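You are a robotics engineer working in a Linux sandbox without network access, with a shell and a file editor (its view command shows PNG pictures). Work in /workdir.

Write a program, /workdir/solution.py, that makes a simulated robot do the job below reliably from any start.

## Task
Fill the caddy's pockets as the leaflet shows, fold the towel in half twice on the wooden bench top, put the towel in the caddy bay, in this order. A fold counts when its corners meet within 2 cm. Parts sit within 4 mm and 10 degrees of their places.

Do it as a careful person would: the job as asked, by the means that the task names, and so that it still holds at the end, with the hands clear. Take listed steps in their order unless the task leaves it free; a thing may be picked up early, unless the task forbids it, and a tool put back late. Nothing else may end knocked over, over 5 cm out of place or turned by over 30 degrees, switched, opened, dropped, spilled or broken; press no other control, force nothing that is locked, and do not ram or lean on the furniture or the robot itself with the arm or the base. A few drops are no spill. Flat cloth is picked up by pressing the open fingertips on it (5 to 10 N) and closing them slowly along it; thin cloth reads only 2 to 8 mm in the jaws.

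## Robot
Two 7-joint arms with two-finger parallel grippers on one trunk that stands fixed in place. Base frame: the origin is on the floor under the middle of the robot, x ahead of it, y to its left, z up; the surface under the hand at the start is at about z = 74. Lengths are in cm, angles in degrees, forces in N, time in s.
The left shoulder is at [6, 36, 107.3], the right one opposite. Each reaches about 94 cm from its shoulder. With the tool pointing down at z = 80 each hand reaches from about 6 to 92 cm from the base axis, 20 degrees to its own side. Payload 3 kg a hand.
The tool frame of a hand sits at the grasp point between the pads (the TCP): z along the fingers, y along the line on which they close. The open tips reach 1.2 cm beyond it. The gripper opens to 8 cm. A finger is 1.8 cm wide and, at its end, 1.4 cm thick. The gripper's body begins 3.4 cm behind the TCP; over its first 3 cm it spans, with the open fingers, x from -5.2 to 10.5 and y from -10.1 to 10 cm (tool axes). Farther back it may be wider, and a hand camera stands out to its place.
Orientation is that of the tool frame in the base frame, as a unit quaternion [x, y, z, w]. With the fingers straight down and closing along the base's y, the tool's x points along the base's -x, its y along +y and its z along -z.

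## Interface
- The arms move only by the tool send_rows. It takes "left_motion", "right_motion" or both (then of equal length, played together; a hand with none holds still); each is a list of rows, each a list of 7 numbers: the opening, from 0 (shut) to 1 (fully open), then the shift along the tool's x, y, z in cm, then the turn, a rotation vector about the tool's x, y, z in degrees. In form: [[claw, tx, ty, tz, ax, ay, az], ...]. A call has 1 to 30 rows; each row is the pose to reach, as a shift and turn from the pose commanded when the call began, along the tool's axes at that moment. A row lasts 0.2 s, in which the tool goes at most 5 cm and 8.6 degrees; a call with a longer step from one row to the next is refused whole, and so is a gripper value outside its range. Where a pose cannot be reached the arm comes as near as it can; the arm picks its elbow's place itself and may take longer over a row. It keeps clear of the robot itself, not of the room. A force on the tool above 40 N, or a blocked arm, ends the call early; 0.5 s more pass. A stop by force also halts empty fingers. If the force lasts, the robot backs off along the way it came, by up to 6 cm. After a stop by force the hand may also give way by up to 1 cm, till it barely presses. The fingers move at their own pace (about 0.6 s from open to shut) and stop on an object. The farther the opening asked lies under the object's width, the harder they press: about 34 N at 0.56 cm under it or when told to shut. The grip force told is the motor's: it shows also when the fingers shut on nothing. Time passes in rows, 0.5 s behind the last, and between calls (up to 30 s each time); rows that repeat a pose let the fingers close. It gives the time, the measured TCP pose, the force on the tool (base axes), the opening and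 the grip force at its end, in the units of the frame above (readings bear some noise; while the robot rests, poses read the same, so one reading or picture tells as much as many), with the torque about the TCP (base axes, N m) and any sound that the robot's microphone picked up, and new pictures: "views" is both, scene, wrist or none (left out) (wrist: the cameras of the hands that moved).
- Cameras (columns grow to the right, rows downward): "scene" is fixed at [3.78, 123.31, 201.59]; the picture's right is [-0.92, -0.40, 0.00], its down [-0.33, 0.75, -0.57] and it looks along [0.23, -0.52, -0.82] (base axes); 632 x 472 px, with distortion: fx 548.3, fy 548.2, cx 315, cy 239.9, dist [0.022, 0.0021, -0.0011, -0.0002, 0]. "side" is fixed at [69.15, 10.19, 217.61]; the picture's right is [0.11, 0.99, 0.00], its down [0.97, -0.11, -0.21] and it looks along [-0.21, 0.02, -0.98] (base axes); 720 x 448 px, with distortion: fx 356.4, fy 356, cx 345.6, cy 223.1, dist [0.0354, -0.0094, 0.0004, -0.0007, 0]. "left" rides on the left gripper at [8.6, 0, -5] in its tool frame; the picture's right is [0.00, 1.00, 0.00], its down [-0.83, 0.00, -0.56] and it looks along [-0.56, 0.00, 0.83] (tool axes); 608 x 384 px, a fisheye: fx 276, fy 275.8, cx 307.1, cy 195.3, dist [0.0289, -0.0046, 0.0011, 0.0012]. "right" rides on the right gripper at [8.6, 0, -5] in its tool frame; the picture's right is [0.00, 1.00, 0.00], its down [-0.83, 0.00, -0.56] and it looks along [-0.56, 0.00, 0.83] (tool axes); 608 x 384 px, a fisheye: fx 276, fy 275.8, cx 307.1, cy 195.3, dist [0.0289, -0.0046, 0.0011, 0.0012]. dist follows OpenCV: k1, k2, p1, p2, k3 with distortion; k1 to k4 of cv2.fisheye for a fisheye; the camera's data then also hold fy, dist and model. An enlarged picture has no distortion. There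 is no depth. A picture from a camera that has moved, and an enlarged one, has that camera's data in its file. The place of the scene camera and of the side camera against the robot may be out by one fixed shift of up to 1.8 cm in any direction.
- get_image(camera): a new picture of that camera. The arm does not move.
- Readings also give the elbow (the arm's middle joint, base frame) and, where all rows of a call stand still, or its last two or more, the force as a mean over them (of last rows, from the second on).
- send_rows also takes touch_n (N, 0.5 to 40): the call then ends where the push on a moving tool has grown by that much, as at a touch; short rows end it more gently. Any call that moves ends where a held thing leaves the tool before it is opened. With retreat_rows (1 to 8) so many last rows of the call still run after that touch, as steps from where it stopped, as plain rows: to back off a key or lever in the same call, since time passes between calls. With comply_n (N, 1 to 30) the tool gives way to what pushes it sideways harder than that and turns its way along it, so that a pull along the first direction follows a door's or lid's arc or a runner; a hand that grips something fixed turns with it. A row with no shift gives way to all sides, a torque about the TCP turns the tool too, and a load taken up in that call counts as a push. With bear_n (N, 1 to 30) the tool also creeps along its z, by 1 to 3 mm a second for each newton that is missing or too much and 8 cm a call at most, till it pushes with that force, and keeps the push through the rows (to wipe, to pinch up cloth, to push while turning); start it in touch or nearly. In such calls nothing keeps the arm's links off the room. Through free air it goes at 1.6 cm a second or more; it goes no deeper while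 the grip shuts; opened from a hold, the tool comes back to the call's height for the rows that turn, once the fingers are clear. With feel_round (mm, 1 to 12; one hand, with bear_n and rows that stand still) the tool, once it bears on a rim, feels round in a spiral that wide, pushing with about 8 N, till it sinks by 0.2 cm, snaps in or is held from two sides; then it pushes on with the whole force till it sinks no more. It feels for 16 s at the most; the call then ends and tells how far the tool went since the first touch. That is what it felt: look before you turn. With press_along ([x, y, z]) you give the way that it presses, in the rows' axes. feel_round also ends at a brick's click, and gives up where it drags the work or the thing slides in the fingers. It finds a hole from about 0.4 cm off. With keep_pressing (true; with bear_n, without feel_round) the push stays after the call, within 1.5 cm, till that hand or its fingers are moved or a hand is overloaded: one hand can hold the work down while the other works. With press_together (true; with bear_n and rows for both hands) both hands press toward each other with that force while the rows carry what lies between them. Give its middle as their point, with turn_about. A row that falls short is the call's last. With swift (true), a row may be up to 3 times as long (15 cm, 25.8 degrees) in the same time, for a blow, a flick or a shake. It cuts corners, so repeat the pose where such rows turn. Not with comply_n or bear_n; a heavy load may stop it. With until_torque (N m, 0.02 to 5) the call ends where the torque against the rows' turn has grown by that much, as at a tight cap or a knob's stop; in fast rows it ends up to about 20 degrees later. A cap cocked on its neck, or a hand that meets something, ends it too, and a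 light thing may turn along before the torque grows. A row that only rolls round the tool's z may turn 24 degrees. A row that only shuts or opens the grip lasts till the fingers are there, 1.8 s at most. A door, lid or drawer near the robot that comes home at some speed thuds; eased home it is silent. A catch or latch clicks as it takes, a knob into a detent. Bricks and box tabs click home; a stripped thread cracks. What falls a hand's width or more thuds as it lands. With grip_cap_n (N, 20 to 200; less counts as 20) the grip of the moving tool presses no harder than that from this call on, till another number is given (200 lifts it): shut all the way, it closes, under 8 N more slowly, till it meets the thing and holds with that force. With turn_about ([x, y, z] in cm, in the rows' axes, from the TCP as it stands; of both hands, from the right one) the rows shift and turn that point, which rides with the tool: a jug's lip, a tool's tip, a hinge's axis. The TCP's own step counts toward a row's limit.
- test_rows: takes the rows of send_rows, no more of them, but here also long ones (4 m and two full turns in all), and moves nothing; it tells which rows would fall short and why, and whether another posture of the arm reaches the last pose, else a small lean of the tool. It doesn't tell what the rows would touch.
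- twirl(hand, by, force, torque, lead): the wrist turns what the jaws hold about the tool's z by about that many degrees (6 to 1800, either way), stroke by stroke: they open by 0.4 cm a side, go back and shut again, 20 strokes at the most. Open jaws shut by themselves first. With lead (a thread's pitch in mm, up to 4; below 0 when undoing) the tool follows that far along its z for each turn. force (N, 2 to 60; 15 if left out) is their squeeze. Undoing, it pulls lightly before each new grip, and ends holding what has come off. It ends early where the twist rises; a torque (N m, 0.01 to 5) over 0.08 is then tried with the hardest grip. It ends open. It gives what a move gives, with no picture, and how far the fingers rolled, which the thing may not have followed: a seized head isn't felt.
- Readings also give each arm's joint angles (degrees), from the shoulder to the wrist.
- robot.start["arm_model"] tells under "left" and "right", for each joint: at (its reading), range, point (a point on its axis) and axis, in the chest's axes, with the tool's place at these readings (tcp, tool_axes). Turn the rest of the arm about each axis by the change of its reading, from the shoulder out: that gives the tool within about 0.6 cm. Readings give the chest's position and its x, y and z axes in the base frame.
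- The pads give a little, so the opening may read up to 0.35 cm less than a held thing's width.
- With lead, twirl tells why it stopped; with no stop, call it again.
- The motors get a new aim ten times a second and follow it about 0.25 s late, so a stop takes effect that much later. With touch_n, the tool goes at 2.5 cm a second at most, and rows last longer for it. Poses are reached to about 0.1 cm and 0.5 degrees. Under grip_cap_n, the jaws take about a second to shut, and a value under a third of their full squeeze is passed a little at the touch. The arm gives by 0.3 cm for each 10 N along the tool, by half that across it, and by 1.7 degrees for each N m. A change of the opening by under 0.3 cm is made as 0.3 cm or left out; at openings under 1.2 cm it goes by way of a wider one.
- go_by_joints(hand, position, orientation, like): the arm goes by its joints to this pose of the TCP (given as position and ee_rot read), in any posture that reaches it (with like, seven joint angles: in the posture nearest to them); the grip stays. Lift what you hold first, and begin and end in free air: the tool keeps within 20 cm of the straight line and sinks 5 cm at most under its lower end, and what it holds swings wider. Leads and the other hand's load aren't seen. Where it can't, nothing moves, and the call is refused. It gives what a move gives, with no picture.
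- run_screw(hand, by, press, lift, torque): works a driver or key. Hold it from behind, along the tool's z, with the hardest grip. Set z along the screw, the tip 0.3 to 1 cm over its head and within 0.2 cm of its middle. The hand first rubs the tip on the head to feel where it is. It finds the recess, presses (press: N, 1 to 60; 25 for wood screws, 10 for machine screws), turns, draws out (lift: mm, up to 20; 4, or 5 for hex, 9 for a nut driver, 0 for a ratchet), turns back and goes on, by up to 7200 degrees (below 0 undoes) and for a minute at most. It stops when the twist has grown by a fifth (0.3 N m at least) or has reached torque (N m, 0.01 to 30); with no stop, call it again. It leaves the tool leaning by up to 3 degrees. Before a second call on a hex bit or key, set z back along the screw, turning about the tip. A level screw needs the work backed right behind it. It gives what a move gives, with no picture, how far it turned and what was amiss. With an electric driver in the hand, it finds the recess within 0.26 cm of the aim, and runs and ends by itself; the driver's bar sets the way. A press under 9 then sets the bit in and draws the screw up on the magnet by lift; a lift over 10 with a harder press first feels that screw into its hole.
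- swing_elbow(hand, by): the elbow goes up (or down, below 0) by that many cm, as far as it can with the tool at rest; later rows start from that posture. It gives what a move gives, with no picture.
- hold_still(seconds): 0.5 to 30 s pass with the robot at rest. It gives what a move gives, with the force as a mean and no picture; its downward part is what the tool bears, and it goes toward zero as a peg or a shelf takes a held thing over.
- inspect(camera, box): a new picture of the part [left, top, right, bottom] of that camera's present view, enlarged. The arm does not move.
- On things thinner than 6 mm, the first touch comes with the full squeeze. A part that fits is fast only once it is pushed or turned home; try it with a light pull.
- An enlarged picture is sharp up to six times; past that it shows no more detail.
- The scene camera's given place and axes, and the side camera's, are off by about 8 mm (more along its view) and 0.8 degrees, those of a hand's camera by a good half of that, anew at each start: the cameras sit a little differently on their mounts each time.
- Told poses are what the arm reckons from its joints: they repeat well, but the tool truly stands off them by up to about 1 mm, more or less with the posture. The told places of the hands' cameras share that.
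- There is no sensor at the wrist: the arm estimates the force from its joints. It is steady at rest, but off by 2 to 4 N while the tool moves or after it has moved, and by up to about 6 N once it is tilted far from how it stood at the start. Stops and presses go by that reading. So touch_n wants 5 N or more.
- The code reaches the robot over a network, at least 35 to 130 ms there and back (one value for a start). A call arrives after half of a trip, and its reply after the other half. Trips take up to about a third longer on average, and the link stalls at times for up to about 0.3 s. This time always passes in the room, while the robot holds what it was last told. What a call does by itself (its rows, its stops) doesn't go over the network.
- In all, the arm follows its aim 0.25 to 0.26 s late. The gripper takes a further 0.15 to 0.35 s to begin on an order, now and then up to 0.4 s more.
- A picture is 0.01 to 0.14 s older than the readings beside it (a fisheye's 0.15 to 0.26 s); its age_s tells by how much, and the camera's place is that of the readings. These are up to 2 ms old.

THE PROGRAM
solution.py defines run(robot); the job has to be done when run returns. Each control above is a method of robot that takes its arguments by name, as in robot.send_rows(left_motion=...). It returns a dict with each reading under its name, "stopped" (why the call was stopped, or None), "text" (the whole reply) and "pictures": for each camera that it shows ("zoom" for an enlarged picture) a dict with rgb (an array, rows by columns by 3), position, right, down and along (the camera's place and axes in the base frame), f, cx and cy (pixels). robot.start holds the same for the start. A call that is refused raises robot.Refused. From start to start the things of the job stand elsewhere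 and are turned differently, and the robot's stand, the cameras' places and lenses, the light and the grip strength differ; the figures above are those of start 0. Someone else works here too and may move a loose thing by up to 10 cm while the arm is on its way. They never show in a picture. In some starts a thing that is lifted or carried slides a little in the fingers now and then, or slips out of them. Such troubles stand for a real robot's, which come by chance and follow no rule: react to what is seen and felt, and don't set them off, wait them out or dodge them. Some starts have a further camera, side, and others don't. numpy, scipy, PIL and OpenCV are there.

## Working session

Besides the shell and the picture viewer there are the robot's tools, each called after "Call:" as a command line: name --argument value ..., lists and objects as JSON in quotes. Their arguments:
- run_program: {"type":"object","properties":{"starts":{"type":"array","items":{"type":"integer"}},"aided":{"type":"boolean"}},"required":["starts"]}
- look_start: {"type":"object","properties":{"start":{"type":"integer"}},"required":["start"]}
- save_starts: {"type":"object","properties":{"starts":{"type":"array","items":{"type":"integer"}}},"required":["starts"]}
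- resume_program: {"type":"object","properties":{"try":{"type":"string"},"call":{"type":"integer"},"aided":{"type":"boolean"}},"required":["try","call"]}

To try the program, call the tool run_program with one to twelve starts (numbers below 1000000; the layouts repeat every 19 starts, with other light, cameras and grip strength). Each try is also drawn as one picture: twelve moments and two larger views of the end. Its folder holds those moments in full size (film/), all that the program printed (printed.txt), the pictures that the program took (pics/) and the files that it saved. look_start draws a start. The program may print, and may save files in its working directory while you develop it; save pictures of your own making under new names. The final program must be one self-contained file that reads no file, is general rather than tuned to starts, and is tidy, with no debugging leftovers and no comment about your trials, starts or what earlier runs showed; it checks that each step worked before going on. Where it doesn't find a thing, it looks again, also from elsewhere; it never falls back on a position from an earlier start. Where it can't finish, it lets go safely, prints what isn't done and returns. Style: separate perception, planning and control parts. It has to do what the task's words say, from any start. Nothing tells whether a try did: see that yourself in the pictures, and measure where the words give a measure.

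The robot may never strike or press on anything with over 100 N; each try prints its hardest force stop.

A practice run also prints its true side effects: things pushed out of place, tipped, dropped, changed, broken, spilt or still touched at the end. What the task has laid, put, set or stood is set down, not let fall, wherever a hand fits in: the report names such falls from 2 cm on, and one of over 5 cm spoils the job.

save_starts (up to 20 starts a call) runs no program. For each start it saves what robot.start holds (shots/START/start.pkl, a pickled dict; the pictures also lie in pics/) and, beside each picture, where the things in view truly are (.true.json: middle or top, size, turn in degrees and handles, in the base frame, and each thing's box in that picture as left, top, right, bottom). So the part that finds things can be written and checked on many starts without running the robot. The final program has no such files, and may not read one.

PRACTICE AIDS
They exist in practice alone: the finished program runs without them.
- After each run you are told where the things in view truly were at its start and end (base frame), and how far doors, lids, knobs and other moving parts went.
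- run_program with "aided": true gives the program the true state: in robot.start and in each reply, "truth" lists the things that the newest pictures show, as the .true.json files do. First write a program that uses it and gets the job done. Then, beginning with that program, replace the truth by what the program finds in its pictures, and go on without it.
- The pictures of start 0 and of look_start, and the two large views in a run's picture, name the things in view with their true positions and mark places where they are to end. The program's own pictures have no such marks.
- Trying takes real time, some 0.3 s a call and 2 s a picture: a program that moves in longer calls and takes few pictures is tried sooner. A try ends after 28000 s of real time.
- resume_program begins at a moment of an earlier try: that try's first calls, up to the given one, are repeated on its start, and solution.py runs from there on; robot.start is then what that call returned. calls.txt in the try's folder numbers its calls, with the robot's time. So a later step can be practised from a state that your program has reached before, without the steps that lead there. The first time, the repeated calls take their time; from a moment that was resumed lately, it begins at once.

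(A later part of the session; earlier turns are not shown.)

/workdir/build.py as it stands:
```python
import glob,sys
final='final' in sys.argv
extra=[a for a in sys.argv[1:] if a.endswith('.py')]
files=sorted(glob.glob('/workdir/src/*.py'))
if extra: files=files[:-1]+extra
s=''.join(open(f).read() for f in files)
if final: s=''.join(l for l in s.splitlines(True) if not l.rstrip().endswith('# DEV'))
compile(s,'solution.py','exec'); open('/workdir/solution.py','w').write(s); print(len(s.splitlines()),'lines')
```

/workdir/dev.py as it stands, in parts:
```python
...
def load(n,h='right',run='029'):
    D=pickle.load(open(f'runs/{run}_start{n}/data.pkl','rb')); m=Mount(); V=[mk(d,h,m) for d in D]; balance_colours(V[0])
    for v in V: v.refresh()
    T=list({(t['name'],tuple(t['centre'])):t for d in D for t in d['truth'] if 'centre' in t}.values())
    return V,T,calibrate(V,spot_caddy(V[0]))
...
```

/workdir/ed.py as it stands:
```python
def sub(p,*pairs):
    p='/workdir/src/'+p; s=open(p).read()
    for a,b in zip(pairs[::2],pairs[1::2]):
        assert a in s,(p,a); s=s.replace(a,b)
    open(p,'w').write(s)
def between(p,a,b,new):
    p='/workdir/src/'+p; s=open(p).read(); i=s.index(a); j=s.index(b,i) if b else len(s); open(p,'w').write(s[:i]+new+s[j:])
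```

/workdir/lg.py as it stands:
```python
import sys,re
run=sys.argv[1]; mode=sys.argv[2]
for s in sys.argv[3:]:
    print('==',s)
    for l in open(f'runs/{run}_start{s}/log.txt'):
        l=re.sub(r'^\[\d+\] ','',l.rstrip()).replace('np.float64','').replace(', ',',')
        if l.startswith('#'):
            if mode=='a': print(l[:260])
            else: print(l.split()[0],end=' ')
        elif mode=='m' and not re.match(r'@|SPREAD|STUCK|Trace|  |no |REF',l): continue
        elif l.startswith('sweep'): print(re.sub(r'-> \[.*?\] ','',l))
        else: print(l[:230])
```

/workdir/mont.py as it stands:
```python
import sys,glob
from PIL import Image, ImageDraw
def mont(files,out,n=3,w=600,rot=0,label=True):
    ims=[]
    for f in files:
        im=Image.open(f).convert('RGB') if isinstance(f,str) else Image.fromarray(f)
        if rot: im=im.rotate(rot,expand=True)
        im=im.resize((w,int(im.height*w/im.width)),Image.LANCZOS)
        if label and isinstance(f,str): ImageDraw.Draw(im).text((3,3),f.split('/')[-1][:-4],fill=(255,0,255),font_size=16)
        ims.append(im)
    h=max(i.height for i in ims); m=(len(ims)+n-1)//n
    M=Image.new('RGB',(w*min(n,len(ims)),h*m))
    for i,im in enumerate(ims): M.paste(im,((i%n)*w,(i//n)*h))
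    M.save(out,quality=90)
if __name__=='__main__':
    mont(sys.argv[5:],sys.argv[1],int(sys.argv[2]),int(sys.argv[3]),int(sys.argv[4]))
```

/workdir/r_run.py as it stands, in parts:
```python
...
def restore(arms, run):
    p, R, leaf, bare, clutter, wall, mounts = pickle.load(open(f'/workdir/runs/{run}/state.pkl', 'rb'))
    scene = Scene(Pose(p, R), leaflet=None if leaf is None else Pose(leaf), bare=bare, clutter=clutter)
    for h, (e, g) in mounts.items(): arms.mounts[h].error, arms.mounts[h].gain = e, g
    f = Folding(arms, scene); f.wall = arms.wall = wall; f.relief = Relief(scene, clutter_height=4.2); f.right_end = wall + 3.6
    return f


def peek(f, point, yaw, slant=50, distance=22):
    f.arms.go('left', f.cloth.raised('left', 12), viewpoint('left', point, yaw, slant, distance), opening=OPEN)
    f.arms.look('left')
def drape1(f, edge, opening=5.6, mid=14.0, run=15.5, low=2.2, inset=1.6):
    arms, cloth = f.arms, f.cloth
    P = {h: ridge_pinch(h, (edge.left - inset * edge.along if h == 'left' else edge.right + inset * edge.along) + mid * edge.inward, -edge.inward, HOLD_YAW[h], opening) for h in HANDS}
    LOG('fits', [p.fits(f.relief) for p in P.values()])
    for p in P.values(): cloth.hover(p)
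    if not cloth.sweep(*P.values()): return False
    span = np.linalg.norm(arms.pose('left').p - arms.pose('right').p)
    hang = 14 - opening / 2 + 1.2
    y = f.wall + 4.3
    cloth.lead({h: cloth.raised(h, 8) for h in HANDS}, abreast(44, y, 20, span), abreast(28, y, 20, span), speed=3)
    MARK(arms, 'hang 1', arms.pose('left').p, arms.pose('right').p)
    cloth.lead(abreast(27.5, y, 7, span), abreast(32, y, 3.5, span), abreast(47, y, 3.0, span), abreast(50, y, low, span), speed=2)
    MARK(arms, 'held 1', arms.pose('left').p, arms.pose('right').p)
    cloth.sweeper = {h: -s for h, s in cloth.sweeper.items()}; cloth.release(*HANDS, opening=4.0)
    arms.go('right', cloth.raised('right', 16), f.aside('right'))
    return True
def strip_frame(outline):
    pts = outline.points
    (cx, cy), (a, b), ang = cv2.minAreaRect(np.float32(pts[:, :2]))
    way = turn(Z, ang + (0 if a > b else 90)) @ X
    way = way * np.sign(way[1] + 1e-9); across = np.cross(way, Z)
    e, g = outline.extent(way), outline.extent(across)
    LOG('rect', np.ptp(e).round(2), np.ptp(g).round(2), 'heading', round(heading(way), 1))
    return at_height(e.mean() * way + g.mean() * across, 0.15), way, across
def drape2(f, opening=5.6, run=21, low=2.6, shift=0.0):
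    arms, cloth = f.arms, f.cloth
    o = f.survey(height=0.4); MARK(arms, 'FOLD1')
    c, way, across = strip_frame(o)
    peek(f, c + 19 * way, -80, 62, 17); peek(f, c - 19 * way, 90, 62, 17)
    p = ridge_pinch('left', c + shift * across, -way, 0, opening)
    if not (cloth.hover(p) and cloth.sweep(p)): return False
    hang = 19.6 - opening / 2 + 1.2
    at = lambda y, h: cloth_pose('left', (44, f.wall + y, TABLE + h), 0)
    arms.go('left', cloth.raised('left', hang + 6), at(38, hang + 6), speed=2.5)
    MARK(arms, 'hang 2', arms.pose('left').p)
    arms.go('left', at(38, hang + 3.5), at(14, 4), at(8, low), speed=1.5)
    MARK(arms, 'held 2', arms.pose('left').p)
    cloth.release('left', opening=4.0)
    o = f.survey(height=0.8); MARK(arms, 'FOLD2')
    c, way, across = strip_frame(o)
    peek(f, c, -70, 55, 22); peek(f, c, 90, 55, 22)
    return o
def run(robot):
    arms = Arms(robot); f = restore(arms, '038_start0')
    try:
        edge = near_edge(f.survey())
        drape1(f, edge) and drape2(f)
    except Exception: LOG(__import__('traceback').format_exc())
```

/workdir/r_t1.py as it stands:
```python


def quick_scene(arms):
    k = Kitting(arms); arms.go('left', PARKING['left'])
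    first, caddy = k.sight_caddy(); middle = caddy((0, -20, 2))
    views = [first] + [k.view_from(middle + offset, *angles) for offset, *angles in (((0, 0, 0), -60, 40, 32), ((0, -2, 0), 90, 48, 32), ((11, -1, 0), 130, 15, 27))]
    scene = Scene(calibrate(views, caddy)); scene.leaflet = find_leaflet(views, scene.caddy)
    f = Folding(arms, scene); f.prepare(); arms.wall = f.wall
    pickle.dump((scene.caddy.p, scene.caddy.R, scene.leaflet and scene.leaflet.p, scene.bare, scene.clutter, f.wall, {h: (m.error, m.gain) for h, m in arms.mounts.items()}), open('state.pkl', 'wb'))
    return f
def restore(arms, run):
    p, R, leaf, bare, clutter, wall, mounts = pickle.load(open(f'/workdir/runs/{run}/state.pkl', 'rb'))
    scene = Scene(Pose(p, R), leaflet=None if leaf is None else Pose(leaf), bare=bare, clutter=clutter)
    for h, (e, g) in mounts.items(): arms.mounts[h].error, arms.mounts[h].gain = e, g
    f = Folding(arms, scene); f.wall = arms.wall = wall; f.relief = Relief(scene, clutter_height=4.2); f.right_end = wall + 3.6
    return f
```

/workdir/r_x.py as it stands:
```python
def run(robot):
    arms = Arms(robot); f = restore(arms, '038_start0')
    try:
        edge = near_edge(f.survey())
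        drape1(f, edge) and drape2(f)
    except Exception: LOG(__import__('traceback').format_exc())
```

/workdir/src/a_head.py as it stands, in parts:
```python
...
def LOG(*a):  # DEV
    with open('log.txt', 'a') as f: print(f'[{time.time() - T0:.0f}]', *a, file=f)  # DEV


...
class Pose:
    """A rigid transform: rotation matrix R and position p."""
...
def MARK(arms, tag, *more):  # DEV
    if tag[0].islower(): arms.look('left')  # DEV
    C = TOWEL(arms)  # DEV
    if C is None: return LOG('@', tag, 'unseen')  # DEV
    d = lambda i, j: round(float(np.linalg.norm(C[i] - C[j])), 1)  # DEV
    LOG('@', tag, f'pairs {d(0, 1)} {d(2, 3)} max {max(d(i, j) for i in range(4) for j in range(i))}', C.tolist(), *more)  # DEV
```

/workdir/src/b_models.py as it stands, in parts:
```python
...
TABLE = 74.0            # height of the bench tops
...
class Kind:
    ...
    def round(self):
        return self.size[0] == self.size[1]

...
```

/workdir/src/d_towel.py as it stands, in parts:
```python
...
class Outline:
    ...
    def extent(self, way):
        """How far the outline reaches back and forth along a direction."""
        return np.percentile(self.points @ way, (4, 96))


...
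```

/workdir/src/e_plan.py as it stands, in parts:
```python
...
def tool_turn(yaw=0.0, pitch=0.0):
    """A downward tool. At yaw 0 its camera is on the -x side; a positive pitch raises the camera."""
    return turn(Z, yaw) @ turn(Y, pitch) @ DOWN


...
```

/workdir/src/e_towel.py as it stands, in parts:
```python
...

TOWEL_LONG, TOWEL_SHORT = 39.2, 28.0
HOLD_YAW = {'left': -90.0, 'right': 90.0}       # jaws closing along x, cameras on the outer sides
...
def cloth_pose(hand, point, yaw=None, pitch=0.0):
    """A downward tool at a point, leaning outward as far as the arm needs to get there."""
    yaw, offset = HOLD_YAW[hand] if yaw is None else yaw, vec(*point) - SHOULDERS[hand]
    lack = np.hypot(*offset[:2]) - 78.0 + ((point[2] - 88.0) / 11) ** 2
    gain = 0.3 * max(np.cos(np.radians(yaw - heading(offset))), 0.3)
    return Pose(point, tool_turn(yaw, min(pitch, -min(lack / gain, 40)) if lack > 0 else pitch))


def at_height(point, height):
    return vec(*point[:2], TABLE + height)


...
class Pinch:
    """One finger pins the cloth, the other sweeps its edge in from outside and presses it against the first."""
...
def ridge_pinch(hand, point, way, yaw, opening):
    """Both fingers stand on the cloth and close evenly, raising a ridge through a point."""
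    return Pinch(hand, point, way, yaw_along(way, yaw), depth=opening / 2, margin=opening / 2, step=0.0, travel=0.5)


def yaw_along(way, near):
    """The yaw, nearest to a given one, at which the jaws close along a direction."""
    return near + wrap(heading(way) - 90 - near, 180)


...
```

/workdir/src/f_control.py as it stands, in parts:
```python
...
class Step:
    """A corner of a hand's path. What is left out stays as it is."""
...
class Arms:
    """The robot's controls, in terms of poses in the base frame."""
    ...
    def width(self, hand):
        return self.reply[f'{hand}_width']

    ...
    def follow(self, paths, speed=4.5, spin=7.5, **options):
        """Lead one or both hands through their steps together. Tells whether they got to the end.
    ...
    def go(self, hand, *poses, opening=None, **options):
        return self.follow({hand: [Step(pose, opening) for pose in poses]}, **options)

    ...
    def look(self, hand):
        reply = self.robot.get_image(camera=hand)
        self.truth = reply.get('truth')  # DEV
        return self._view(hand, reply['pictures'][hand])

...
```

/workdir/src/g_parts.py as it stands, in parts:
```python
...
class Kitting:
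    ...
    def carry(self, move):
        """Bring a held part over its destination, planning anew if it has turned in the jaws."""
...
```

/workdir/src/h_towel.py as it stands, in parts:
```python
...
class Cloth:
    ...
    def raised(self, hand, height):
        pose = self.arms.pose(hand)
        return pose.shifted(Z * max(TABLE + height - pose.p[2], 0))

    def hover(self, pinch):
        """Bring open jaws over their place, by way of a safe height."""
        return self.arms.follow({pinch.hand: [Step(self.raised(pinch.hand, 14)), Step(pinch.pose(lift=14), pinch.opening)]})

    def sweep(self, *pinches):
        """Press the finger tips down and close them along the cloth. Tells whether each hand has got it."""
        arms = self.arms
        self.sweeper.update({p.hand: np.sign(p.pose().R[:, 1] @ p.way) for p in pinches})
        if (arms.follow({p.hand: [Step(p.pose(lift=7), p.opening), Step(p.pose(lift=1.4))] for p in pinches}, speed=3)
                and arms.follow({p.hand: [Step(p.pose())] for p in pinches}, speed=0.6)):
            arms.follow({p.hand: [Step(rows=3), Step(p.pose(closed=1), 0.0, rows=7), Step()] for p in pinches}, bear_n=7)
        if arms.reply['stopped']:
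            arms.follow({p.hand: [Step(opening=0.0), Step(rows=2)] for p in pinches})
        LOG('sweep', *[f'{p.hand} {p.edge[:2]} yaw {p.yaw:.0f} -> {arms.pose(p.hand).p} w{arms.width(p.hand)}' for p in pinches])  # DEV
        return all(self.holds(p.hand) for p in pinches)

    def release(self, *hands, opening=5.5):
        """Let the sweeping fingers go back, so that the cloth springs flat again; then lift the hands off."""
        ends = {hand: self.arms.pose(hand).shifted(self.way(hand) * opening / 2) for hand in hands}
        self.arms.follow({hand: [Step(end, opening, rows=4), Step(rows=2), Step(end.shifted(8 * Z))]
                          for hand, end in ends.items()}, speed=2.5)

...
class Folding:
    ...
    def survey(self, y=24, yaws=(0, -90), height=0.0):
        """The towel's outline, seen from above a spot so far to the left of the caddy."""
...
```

```bash
cd /workdir && python - <<'E'
import glob,re,numpy as np,ast,json
for f in ['runs/038_start10/log.txt','runs/038_start14/log.txt','runs/038_start4/log.txt','runs/035_start0/log.txt']:
    for l in open(f):
        m=re.search(r'\[\[[-\d., ]+\], \[[-\d., ]+\], \[[-\d., ]+\], \[[-\d., ]+\]\]',l)
        if m:
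            C=np.array(ast.literal_eval(m.group(0)))
            a,b=np.linalg.norm(C[0]-C[1]),np.linalg.norm(C[2]-C[3])
            if max(a,b)>26.3: print(f[5:-8],round(a,1),round(b,1),l[:120].rstrip())
for s in (0,4,10):
    for t in json.load(open(glob.glob(f'shots/{s}/pics/*scene.true.json')[0])):
        if t['name']=='towel': print(t)
E
grep -o "towel middle[^;]*" -r runs/011_start1/*.txt runs/006_start1/*.txt | head -3; grep -h "own_corners\|corners" runs/011_start1/log.txt | head
```

```text
038_start10 27.3 9.3 [357] #14 146.8 [[63.0, 67.3, 74.1], [36.3, 61.5, 74.1], [45.8, 23.5, 74.1], [49.2, 32.2, 74.1]] area 830 [(45.9,24.4 a1
038_start10 27.3 9.4 [375] #15 160.5 [[63.0, 67.3, 74.1], [36.3, 61.5, 74.1], [45.7, 23.5, 74.1], [49.2, 32.2, 74.1]] area 823 [(45.8,24.1 a9
038_start10 27.3 9.4 [380] #16 164.1 [[63.0, 67.3, 74.1], [36.3, 61.5, 74.1], [45.7, 23.5, 74.1], [49.2, 32.2, 74.1]] area 215 [(60.7,26.7 a8
038_start14 12.4 26.9 [1545] #39 502.0 [[64.9, 14.6, 74.4], [54.5, 21.3, 74.6], [64.9, 53.9, 74.8], [41.6, 40.5, 74.1]] area 559 [(65.1,53.3 a
038_start14 12.4 26.9 [1558] #40 505.6 [[64.9, 14.6, 74.4], [54.5, 21.3, 74.6], [64.9, 53.9, 74.8], [41.6, 40.5, 74.1]] area 550 [(63.3,14.0 a
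038_start4 11.2 26.4 [446] #15 182.5 [[34.9, 67.9, 74.1], [45.3, 63.7, 74.5], [57.1, 26.3, 75.4], [30.9, 29.4, 74.1]] area 856 [(31.1,28.7 a9
038_start4 11.2 26.4 [449] #16 185.0 [[34.9, 67.9, 74.1], [45.3, 63.7, 74.5], [57.1, 26.3, 75.4], [30.9, 29.4, 74.1]] area 668 [(55.3,26.3 a7
035_start0 14.4 26.4 [831] #17 295.5 [[60.2, 50.5, 74.1], [57.8, 64.6, 75.6], [62.8, 33.6, 75.0], [36.8, 29.3, 74.4]] area 585 [(35.8,31.0 a1
035_start0 14.4 26.4 [834] #18 298.2 [[60.2, 50.5, 74.1], [57.8, 64.6, 75.6], [62.8, 33.6, 75.0], [36.8, 29.3, 74.4]] area 546 [(35.1,31.0 a1
035_start0 24.4 26.3 [1216] #32 495.8 [[58.8, 25.0, 76.7], [34.7, 28.8, 76.3], [37.5, 65.3, 74.1], [62.1, 55.9, 74.5]] area 891 [(60.8,57.1 a
035_start0 24.4 26.3 [1220] #33 498.6 [[58.8, 25.0, 76.7], [34.7, 28.8, 76.3], [37.5, 65.3, 74.1], [62.1, 55.9, 74.5]] area 550 [(58.3,32.7 aTraceback (most recent call last):
  File "<stdin>", line 11, in <module>
TypeError: string indices must be integers, not 'str'
```

```bash
cd /workdir && python - <<'E'
from ed import *
sub('e_towel.py','TOWEL_LONG, TOWEL_SHORT = 39.2, 28.0','TOWEL_LONG, TOWEL_SHORT = 39.2, 27.3')
s=open('r_d1.py').read()
s=s.replace("mid=14.0","mid=13.3")
s=s.replace("    peek(f, c + 19 * way, -80, 62, 17); peek(f, c - 19 * way, 90, 62, 17)\n","")
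s=s.replace("    peek(f, c, -70, 55, 22); peek(f, c, 90, 55, 22)\n","    peek(f, c + 9 * way + 6 * -across, -45, 55, 20)\n")
s+='''def carry(f, depth=4.8, margin=1.4, step=0.3, style='wall', sym=False):
    arms, cloth, caddy = f.arms, f.cloth, f.scene.caddy
    o = f.survey(18, yaws=(0,), height=0.6); c, way, across = strip_frame(o)
    spine = c - way * np.ptp(o.extent(way)) / 2
    p = Pinch('left', spine, -way, yaw_along(way, 0), depth=depth, margin=margin, step=step)
    if not (cloth.hover(p) and cloth.sweep(p)): return False
    MARK(arms, 'pinched', arms.pose('left').p)
    at = lambda x, y, h, yaw=90, pitch=0: Pose(caddy((x, y, h)), tool_turn(yaw, pitch))
    start = arms.pose('left')
    if style == 'curve':
        path = [Pose(at_height(start.p - 2 * way, 3.0), start.R)] + [at(*a) for a in ((-7.5, 19, 5.0, 0), (-7.0, 11, 5.0, 3), (-5.0, 5, 4.6, 15, 5), (0, 2.5, 4.2, 45, 12), (8.5, 3, 3.6, 72, 12))]
    else:
        arms.go('left', Pose(at_height(start.p + 3 * way, 14), start.R), Pose(at_height(start.p + 8 * way, 25), start.R), speed=2)
        MARK(arms, 'hang 3', arms.pose('left').p)
        arms.go('left', at(-18 if style == 'wall' else -13, 4, 26, -90), speed=2.5, spin=5)
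        path = [at(-17, 4, 22, -90), at(-8, 4, 9, -90), at(3, 4, 5, -90), at(9.5, 4, 3.6, -90)] if style == 'wall' else [at(-13, 4, 22, -90), at(6, 4, 4.5, -90), at(9.5, 4, 3.6, -90)]
    for pose in path:
        arms.go('left', pose, speed=1.5); MARK(arms, 'carry', pose.p)
    cloth.release('left', opening=3.0)
    f.survey(-9, yaws=(0,), height=1.0)
    MARK(arms, 'STOWED')
    peek(f, caddy((-6, 4, 1)), -20, 40, 22)
    return True
'''
open('r_d1.py','w').write(s)
s=open('r_x.py').read().replace("and drape2(f)","and drape2(f) and carry(f)")
open('r_x.py','w').write(s)
E
cat r_t1.py r_d1.py r_x.py > r_run.py; python build.py r_run.py
```

```text
2298 lines
```

Call:
resume_program --try "038_start0" --call 60 --aided true

```text
start 0: the program ran to its end; ended at 234 s after 57 calls; force stops 0; side effects: none; picture: runs/041_start0/film.png
truly, at the start (base frame, cm): spare servo middle [42.7, -13.2, 77.2], turned -90.0 degrees; grease pot middle [53.1, -10.1, 77.6], turned -118.0 degrees; fuse case middle [38.1, -13.2, 77.3], turned -90.0 degrees; spare motor middle [47.7, -13.2, 78.5], turned -90.0 degrees; purple cell middle [62.9, -11.0, 78.6], turned -90.0 degrees; purple cell middle [62.9, -15.4, 78.6], turned -90.0 degrees; battery pack middle [54.4, -23.1, 75.0], turned -175.0 degrees; towel middle [50.5, 39.5, 76.1], its own corners [[55.9, 37.6, 74.1], [53.2, 50.4, 75.6], [51.2, 48.2, 74.1], [39.9, 30.4, 74.1]], 25% lying open; wooden bench top top [67.5, 37.0, 74.0], turned 90.0 degrees; caddy bay top [50.5, 13.0, 74.6], turned -90.0 degrees; processor module middle [57.1, -52.8, 76.4], turned -90.0 degrees; cube relay middle [62.7, -57.3, 76.9], turned -90.0 degrees; cube relay middle [62.7, -51.1, 76.9], turned -90.0 degrees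; module board middle [65.5, -57.3, 75.0], turned -90.0 degrees; driver module middle [68.3, -57.3, 76.6], turned -90.0 degrees; driver module middle [68.3, -51.3, 76.6], turned -90.0 degrees
truly, at the end (base frame, cm): spare servo middle [42.7, -13.2, 77.2], turned -90.0 degrees; grease pot middle [53.1, -10.1, 77.6], turned -118.0 degrees; fuse case middle [38.1, -13.2, 77.3], turned -90.0 degrees; spare motor middle [47.7, -13.2, 78.5], turned -90.0 degrees; purple cell middle [62.9, -11.0, 78.6], turned -90.0 degrees; purple cell middle [62.9, -15.4, 78.6], turned -90.0 degrees; battery pack middle [54.4, -23.1, 75.0], turned -175.0 degrees; towel middle [55.6, 13.5, 75.3], its own corners [[48.2, 19.6, 74.7], [46.9, 18.8, 76.5], [48.7, 22.0, 74.7], [46.8, 15.4, 74.9]], 28% lying open; wooden bench top top [67.5, 37.0, 74.0], turned 90.0 degrees; caddy bay top [50.5, 13.0, 74.6], turned -90.0 degrees; pit caddy middle [50.5, 9.0, 75.5], turned -90.0 degrees; spares board middle [50.5, -13.2, 75.2], turned -90.0 degrees; pit kit leaflet middle [80.0, 23.4, 87.3], turned -94.0 degrees; processor module middle [57.1, -52.8, 76.4], turned -90.0 degrees
```

```bash
cd /workdir; python lg.py 041 b 0; python mont.py v/m.png 5 320 0 $(ls runs/041_start0/pics/*.png | tail -18)
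```

```text
== 0
#0 fits [True,True]
sweep left [51.86 64.53] yaw -95 w0.27 right [48.66 29.28] yaw 85 w0.39
@ hang 1 pairs 9.2 4.2 max 39.0 [[34.1,26.6,85.1],[26.1,25.6,80.6],[27.2,64.6,80.6],[31.1,63.9,82.1]] [28.09 62.97 93.85] [27.95 27.61 93.67]
@ held 1 pairs 2.3 0.9 max 40.3 [[40.3,24.7,74.1],[38.1,25.2,74.2],[38.0,64.9,74.6],[38.0,64.1,74.1]] [49.92 63.08 76.16] [49.93 27.58 76.23]
#1 @ FOLD1 pairs 2.3 0.9 max 40.2 [[40.4,24.8,74.1],[38.2,25.3,74.2],[38.1,64.9,74.6],[38.1,64.2,74.1]]
rect 38.77 13.41 heading 89.9
sweep left [44.46 45.02] yaw -0 w0.25
@ hang 2 pairs 4.2 4.6 max 5.1 [[44.4,61.0,77.7],[42.1,57.6,78.7],[39.6,62.0,78.2],[43.8,60.7,77.0]] [44.07 61.23 97.85]
@ held 2 pairs 4.6 6.9 max 6.9 [[44.9,49.2,74.7],[42.1,45.6,74.1],[39.0,49.9,74.5],[45.6,48.1,74.1]] [44.01 31.33 76.68]
#2 @ FOLD2 pairs 4.5 6.9 max 6.9 [[45.0,48.9,74.6],[42.2,45.4,74.1],[38.9,49.4,74.4],[45.6,47.7,74.1]]
rect 20.25 15.63 heading 80.9
#3 rect 19.78 16.13 heading 82.9
sweep left [44.63 29.16] yaw -7 w0.46
@ pinched pairs 4.7 7.0 max 7.0 [[44.4,48.8,74.6],[41.6,45.1,74.1],[38.2,49.2,74.4],[45.0,47.4,74.1]] [45.21 33.88 75.55]
@ hang 3 pairs 3.7 5.7 max 6.3 [[42.3,42.4,82.9],[41.1,39.4,84.6],[38.9,45.0,82.7],[42.7,40.9,81.7]] [46.24 41.8  98.81]
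@ carry pairs 3.6 6.4 max 7.1 [[34.3,17.0,80.2],[30.9,17.4,81.4],[36.8,21.1,80.2],[32.8,16.3,78.8]] [33.48 13.   96.  ]
@ carry pairs 4.1 7.8 max 8.2 [[35.4,18.5,77.3],[31.4,18.3,76.6],[38.7,21.5,74.7],[35.7,14.6,76.8]] [42.48 13.02 83.  ]
@ carry pairs 2.3 6.8 max 6.8 [[42.3,19.6,74.7],[41.0,18.9,76.4],[42.9,21.8,74.7],[41.0,15.3,75.1]] [53.48 13.06 79.  ]
@ carry pairs 2.4 6.8 max 6.8 [[48.4,19.6,74.7],[47.2,18.9,76.6],[48.7,22.0,74.7],[46.8,15.5,75.0]] [59.98 13.07 77.6 ]
#4 @ STOWED pairs 2.4 6.9 max 6.9 [[48.2,19.6,74.7],[46.9,18.8,76.5],[48.7,22.0,74.7],[46.8,15.4,74.9]]
```

View /workdir/v/m.png

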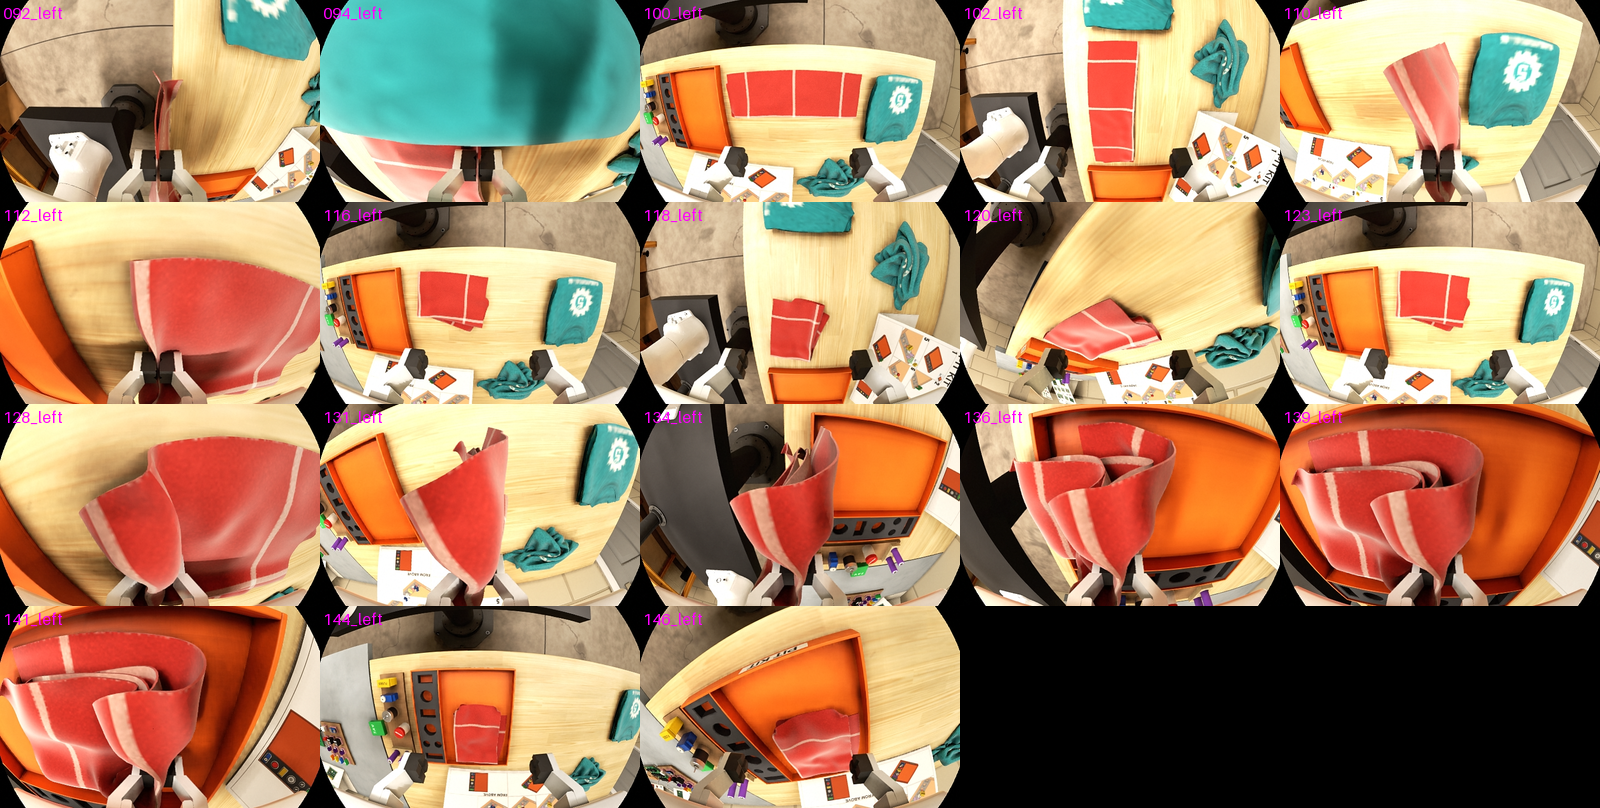

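```bash
cd /workdir
grep -n get_image runs/041_start0/calls.txt | sed -n 19,28p | tr '\n' ';'; grep '#1 ' runs/041_start0/log.txt | cut -c1-40
python - <<'E'
import sys; sys.path.insert(0,'/workdir')
from ed import *
sub('h_towel.py','def sweep(self, *pinches):','def sweep(self, *pinches, press=7, rows=7):','Step(p.pose(closed=1), 0.0, rows=7), Step()] for p in pinches}, bear_n=7)','Step(p.pose(closed=1), 0.0, rows=rows), Step()] for p in pinches}, bear_n=press)')
E
cat > r_x.py <<'E'
def run(robot):
    arms = Arms(robot); f = restore(arms, '038_start0'); cloth = f.cloth
    try:
        for opening, press, rows, dy, dx in ((8, 7, 16, 0, 0), (5.6, 7, 16, 9, 0), (8, 12, 7, -9, 0), (5.6, 7, 7, 0, 3), (8, 4, 7, 9, 0), (8, 7, 7, -9, 3)):
            c, way, across = strip_frame(f.survey(yaws=(0,), height=0.3)); MARK(arms, 'STRIP')
            p = ridge_pinch('left', c + dy * way + dx * across, -way, 0, opening)
            cloth.hover(p); cloth.sweep(p, press=press, rows=rows)
            arms.go('left', cloth.raised('left', 5), speed=2); arms.look('left')
            LOG('TEST', opening, press, rows, dy, dx, 'w', arms.width('left'))
            arms.go('left', p.pose(closed=1, lift=0.1), speed=1)
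            arms.follow({'left': [Step(rows=2), Step(opening=8.0, rows=8), Step()]}, bear_n=5)
            arms.go('left', cloth.raised('left', 8))
    except Exception: LOG(__import__('traceback').format_exc())
E
cat r_t1.py r_d1.py r_x.py > r_run.py; python build.py r_run.py
```

```text
62:62 123.5 s get_image;64:64 127.2 s get_image;71:71 143.4 s get_image;73:73 148.2 s get_image;77:77 159.3 s get_image;79:79 162.9 s get_image;85:85 178.3 s get_image;87:87 184.6 s get_image;90:90 189.7 s get_image;92:92 193.4 s get_image;[89] #1 162.8 [[40.4, 24.8, 74.1], [38.2
2305 lines
```

Call:
resume_program --try "041_start0" --call 77 --aided true

```text
start 0: the program ran to its end; ended at 288 s after 67 calls; force stops 1, the hardest at 40 N; side effects: none; picture: runs/042_start0/film.png
truly, at the start (base frame, cm): spare servo middle [42.7, -13.2, 77.2], turned -90.0 degrees; grease pot middle [53.1, -10.1, 77.6], turned -118.0 degrees; fuse case middle [38.1, -13.2, 77.3], turned -90.0 degrees; spare motor middle [47.7, -13.2, 78.5], turned -90.0 degrees; purple cell middle [62.9, -11.0, 78.6], turned -90.0 degrees; purple cell middle [62.9, -15.4, 78.6], turned -90.0 degrees; battery pack middle [54.4, -23.1, 75.0], turned -175.0 degrees; towel middle [50.5, 39.5, 76.1], its own corners [[55.9, 37.6, 74.1], [53.2, 50.4, 75.6], [51.2, 48.2, 74.1], [39.9, 30.4, 74.1]], 25% lying open; wooden bench top top [67.5, 37.0, 74.0], turned 90.0 degrees; caddy bay top [50.5, 13.0, 74.6], turned -90.0 degrees; processor module middle [57.1, -52.8, 76.4], turned -90.0 degrees; cube relay middle [62.7, -57.3, 76.9], turned -90.0 degrees; cube relay middle [62.7, -51.1, 76.9], turned -90.0 degrees; module board middle [65.5, -57.3, 75.0], turned -90.0 degrees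; driver module middle [68.3, -57.3, 76.6], turned -90.0 degrees; driver module middle [68.3, -51.3, 76.6], turned -90.0 degrees
truly, at the end (base frame, cm): spare servo middle [42.7, -13.2, 77.2], turned -90.0 degrees; grease pot middle [53.1, -10.1, 77.6], turned -118.0 degrees; fuse case middle [38.1, -13.2, 77.3], turned -90.0 degrees; spare motor middle [47.7, -13.2, 78.5], turned -90.0 degrees; purple cell middle [62.9, -11.0, 78.6], turned -90.0 degrees; purple cell middle [62.9, -15.4, 78.6], turned -90.0 degrees; battery pack middle [54.4, -23.1, 75.0], turned -175.0 degrees; towel middle [44.8, 42.5, 74.5], its own corners [[39.6, 24.6, 74.1], [37.5, 26.2, 74.2], [37.8, 58.9, 74.8], [37.8, 58.5, 74.1]], 44% lying open; wooden bench top top [67.5, 37.0, 74.0], turned 90.0 degrees; caddy bay top [50.5, 13.0, 74.6], turned -90.0 degrees; pit caddy middle [50.5, 9.0, 75.5], turned -90.0 degrees; spares board middle [50.5, -13.2, 75.2], turned -90.0 degrees; pit kit leaflet middle [80.0, 23.4, 87.3], turned -94.0 degrees; team t-shirt middle [78.5, 60.8, 76.6], its own corners (two of the hem, then the upper outer ends) [[84.0, 63.1, 74.6], [81.4, 58.5, 74.2], [77.6, 64.2, 74.1], [78.6, 46.2, 74.7]], the middle of its top edge [74.5, 57.0, 74.2], 20% lying open; processor module middle [57.1, -52.8, 76.4], turned -90.0 degrees; folded team t-shirt middle [48.9, 77.7, 77.1], turned -89.0 degrees
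```

```bash
cd /workdir; python lg.py 042 b 0 | grep -v rect; python mont.py v/m.png 4 400 0 $(ls runs/042_start0/pics/*.png | tail -12)
```

```text
== 0
@ STRIP pairs 2.3 0.9 max 40.2 [[40.4,24.8,74.1],[38.2,25.3,74.2],[38.1,64.9,74.6],[38.1,64.2,74.1]]
sweep left [44.6  45.01] yaw -0 w0.35
TEST 8 7 16 0 0 w 0.35
@ STRIP pairs 3.2 0.7 max 36.9 [[40.1,25.2,74.1],[37.5,27.0,74.3],[38.1,62.0,74.6],[38.1,61.5,74.1]]
sweep left [44.4 52.7] yaw -0 w0.31
TEST 5.6 7 16 9 0 w 0.31
@ STRIP pairs 3.2 1.0 max 37.1 [[40.1,25.2,74.1],[37.5,27.0,74.3],[38.0,62.2,74.4],[38.0,61.2,74.1]]
   213.9 stopped in row 6 (left hand): the force on the tool passed i l [44.46 34.53 75.46] F[ 0.8 -1.3  3.4] w4.42 [[0.07,0.36]]
sweep left [44.4 34.5] yaw -0 w0.29
TEST 8 12 7 -9 0 w 0.29
@ STRIP pairs 3.2 0.9 max 37.6 [[40.0,24.5,74.1],[37.6,26.6,74.2],[38.0,62.0,74.4],[38.0,61.2,74.1]]
sweep left [47.48 43.41] yaw 1 w0.34
TEST 5.6 7 7 0 3 w 0.34
@ STRIP pairs 3.0 0.8 max 36.7 [[39.2,24.2,74.1],[37.1,26.4,74.2],[38.8,60.9,74.5],[38.6,60.2,74.1]]
sweep left [44.71 51.07] yaw -1 w0.71
TEST 8 4 7 9 0 w 0.62
@ STRIP pairs 3.2 0.8 max 34.5 [[39.7,24.5,74.1],[37.3,26.6,74.2],[37.8,58.9,74.8],[37.8,58.5,74.1]]
sweep left [47.66 33.06] yaw -1 w0.64
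TEST 8 7 7 -9 3 w 0.63
```

View /workdir/v/m.png

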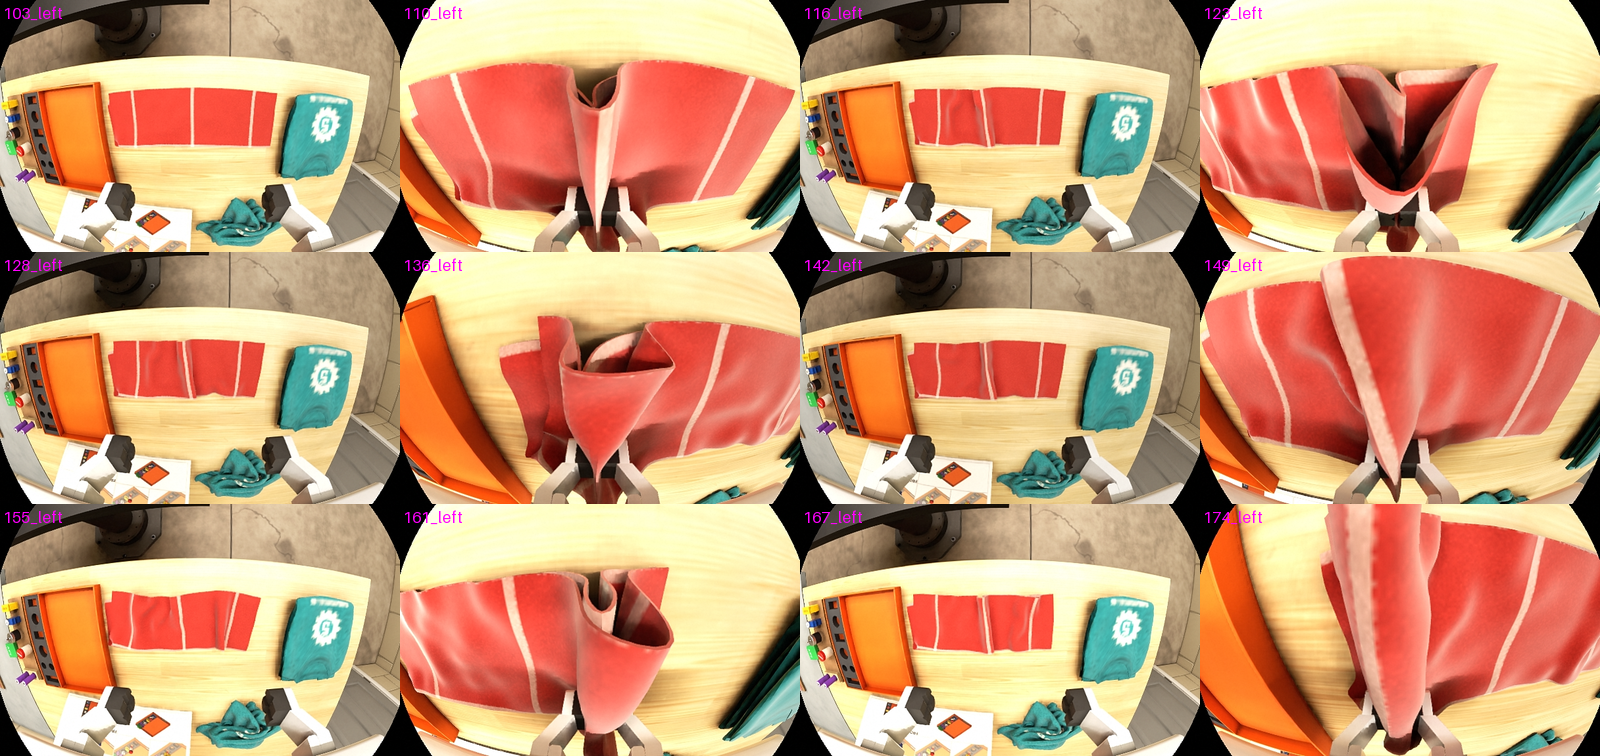

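```bash
cd /workdir && sed -n 77,88p runs/042_start0/calls.txt | cut -c1-60 | tr '\n' ';'; python - <<'E'
s=open('r_d1.py').read()
s=s.replace("def carry(f, depth=4.8, margin=1.4, step=0.3, style='wall', sym=False):","def carry(f, depth=4.8, margin=1.4, step=0.3, style='wall', sym=False, rows=14):")
s=s.replace("    if not (cloth.hover(p) and cloth.sweep(p)): return False\n    MARK(arms, 'pinched'","    if sym: p = ridge_pinch('left', spine + depth * way, -way, 0, 8)\n    if not (cloth.hover(p) and cloth.sweep(p, rows=rows)): return False\n    MARK(arms, 'pinched'")
s=s.replace("-90)","90)")
open('r_d1.py','w').write(s)
E
cat > r_x.py <<'E'
def run(robot):
    arms = Arms(robot); f = restore(arms, '038_start0'); cloth = f.cloth
    try:
        arms.openings['left'] = 0; cloth.sweeper['left'] = -1
        hang = 19.6 - 4 + 1.2
        at = lambda y, h: cloth_pose('left', (44, f.wall + y, TABLE + h), 0)
        arms.go('left', cloth.raised('left', hang + 6), at(40, hang + 6), speed=2.5)
        MARK(arms, 'hang 2', arms.pose('left').p)
        arms.go('left', at(40, hang + 3.5), at(17, 4), at(10, 2.2), speed=1.5)
        MARK(arms, 'held 2', arms.pose('left').p)
        cloth.release('left', opening=5.0)
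        o = f.survey(18, yaws=(0,), height=0.4); MARK(arms, 'FOLD2')
        c, way, across = strip_frame(o)
        peek(f, c + 5 * way, -20, 55, 22)
        carry(f, style='curve')
    except Exception: LOG(__import__('traceback').format_exc())
E
cat r_t1.py r_d1.py r_x.py > r_run.py; python build.py r_run.py
```

```text
77 159.3 s get_image;78 160.4 s send_rows;79 160.5 s get_image;80 162.3 s send_rows;81 163.9 s send_rows;82 165.1 s send_rows;83 173.2 s send_rows;84 174.3 s send_rows;85 174.4 s get_image;86 175.9 s send_rows;87 180.7 s send_rows;88 181.8 s send_rows;2309 lines
```

Call:
resume_program --try "042_start0" --call 85 --aided true

```text
start 0: the program ran to its end; ended at 226 s after 33 calls; force stops 0; side effects: none; picture: runs/043_start0/film.png
truly, at the start (base frame, cm): spare servo middle [42.7, -13.2, 77.2], turned -90.0 degrees; grease pot middle [53.1, -10.1, 77.6], turned -118.0 degrees; fuse case middle [38.1, -13.2, 77.3], turned -90.0 degrees; spare motor middle [47.7, -13.2, 78.5], turned -90.0 degrees; purple cell middle [62.9, -11.0, 78.6], turned -90.0 degrees; purple cell middle [62.9, -15.4, 78.6], turned -90.0 degrees; battery pack middle [54.4, -23.1, 75.0], turned -175.0 degrees; towel middle [50.5, 39.5, 76.1], its own corners [[55.9, 37.6, 74.1], [53.2, 50.4, 75.6], [51.2, 48.2, 74.1], [39.9, 30.4, 74.1]], 25% lying open; wooden bench top top [67.5, 37.0, 74.0], turned 90.0 degrees; caddy bay top [50.5, 13.0, 74.6], turned -90.0 degrees; processor module middle [57.1, -52.8, 76.4], turned -90.0 degrees; cube relay middle [62.7, -57.3, 76.9], turned -90.0 degrees; cube relay middle [62.7, -51.1, 76.9], turned -90.0 degrees; module board middle [65.5, -57.3, 75.0], turned -90.0 degrees; driver module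 middle [68.3, -57.3, 76.6], turned -90.0 degrees; driver module middle [68.3, -51.3, 76.6], turned -90.0 degrees
truly, at the end (base frame, cm): spare servo middle [45.0, -24.2, 77.2], turned -87.0 degrees; grease pot middle [55.2, -20.9, 77.6], turned -117.0 degrees; fuse case middle [40.4, -24.4, 77.3], turned -87.0 degrees; spare motor middle [50.0, -24.0, 78.5], turned -87.0 degrees; purple cell middle [65.0, -21.0, 78.6], turned -86.0 degrees; purple cell middle [65.3, -25.4, 78.6], turned -86.0 degrees; battery pack middle [56.4, -31.9, 75.0], turned -177.0 degrees; towel middle [53.8, 14.3, 75.3], its own corners [[41.9, 15.6, 74.7], [45.8, 11.3, 74.1], [43.6, 11.1, 75.2], [43.6, 11.5, 74.1]], 25% lying open; wooden bench top top [67.5, 37.0, 74.0], turned 90.0 degrees; caddy bay top [55.7, -1.1, 74.6], turned -87.0 degrees; pit caddy middle [55.9, -5.0, 75.5], turned -87.0 degrees; spares board middle [52.8, -24.0, 75.2], turned -87.0 degrees; pit kit leaflet middle [80.9, 23.4, 87.3], turned -91.0 degrees; processor module middle [57.1, -52.8, 76.4], turned -90.0 degrees
```

```bash
cd /workdir; python lg.py 043 b 0 ; python mont.py v/m.png 5 320 0 $(ls runs/043_start0/pics/*.png | tail -14)
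```

```text
== 0
@ hang 2 pairs 4.5 2.9 max 4.7 [[40.5,61.6,76.0],[37.8,60.0,79.2],[37.2,63.0,79.1],[38.8,60.6,79.4]] [44.07 63.31 96.91]
@ held 2 pairs 7.0 1.7 max 7.0 [[41.3,52.3,75.0],[38.5,46.0,74.1],[37.7,50.0,75.9],[38.0,49.4,74.3]] [44.17 33.27 76.12]
#0 @ FOLD2 pairs 6.9 1.8 max 6.9 [[41.3,51.0,75.0],[38.6,44.7,74.1],[37.8,48.7,75.9],[38.0,48.1,74.2]]
rect 21.03 14.04 heading 87.6
#1 rect 20.98 14.0 heading 87.7
sweep left [43.64 29.1 ] yaw -2 w0.34
@ pinched pairs 7.1 1.7 max 7.1 [[41.5,51.2,74.9],[38.6,44.8,74.1],[38.0,48.9,75.7],[38.3,48.3,74.1]] [43.87 33.99 76.03]
@ carry pairs 6.2 1.0 max 6.2 [[41.8,49.6,74.8],[39.0,44.1,74.1],[38.2,47.1,75.0],[38.5,46.9,74.1]] [43.79 31.99 77.  ]
@ carry pairs 6.0 0.9 max 6.0 [[40.5,44.9,74.7],[37.9,39.5,74.1],[37.0,42.3,74.9],[37.3,42.1,74.1]] [42.93 28.02 79.  ]
@ carry pairs 6.0 0.9 max 6.0 [[39.3,36.8,74.7],[37.3,31.2,74.1],[36.1,33.8,74.9],[36.4,33.6,74.1]] [43.46 20.03 79.  ]
@ carry pairs 5.9 0.9 max 5.9 [[38.0,29.9,74.7],[37.0,24.1,74.1],[35.4,26.3,74.9],[35.8,26.3,74.1]] [45.47 14.03 78.6 ]
@ carry pairs 5.8 1.0 max 5.8 [[36.8,22.6,74.7],[38.2,17.0,74.1],[35.9,18.2,75.0],[36.3,18.4,74.1]] [50.48 11.55 78.2 ]
@ carry pairs 5.9 1.2 max 5.9 [[41.7,15.7,74.7],[45.6,11.3,74.1],[43.2,11.3,75.2],[43.4,11.6,74.1]] [58.98 12.07 77.6 ]
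#2 @ STOWED pairs 5.8 1.2 max 5.8 [[41.9,15.6,74.7],[45.8,11.3,74.1],[43.6,11.1,75.2],[43.6,11.5,74.1]]
```

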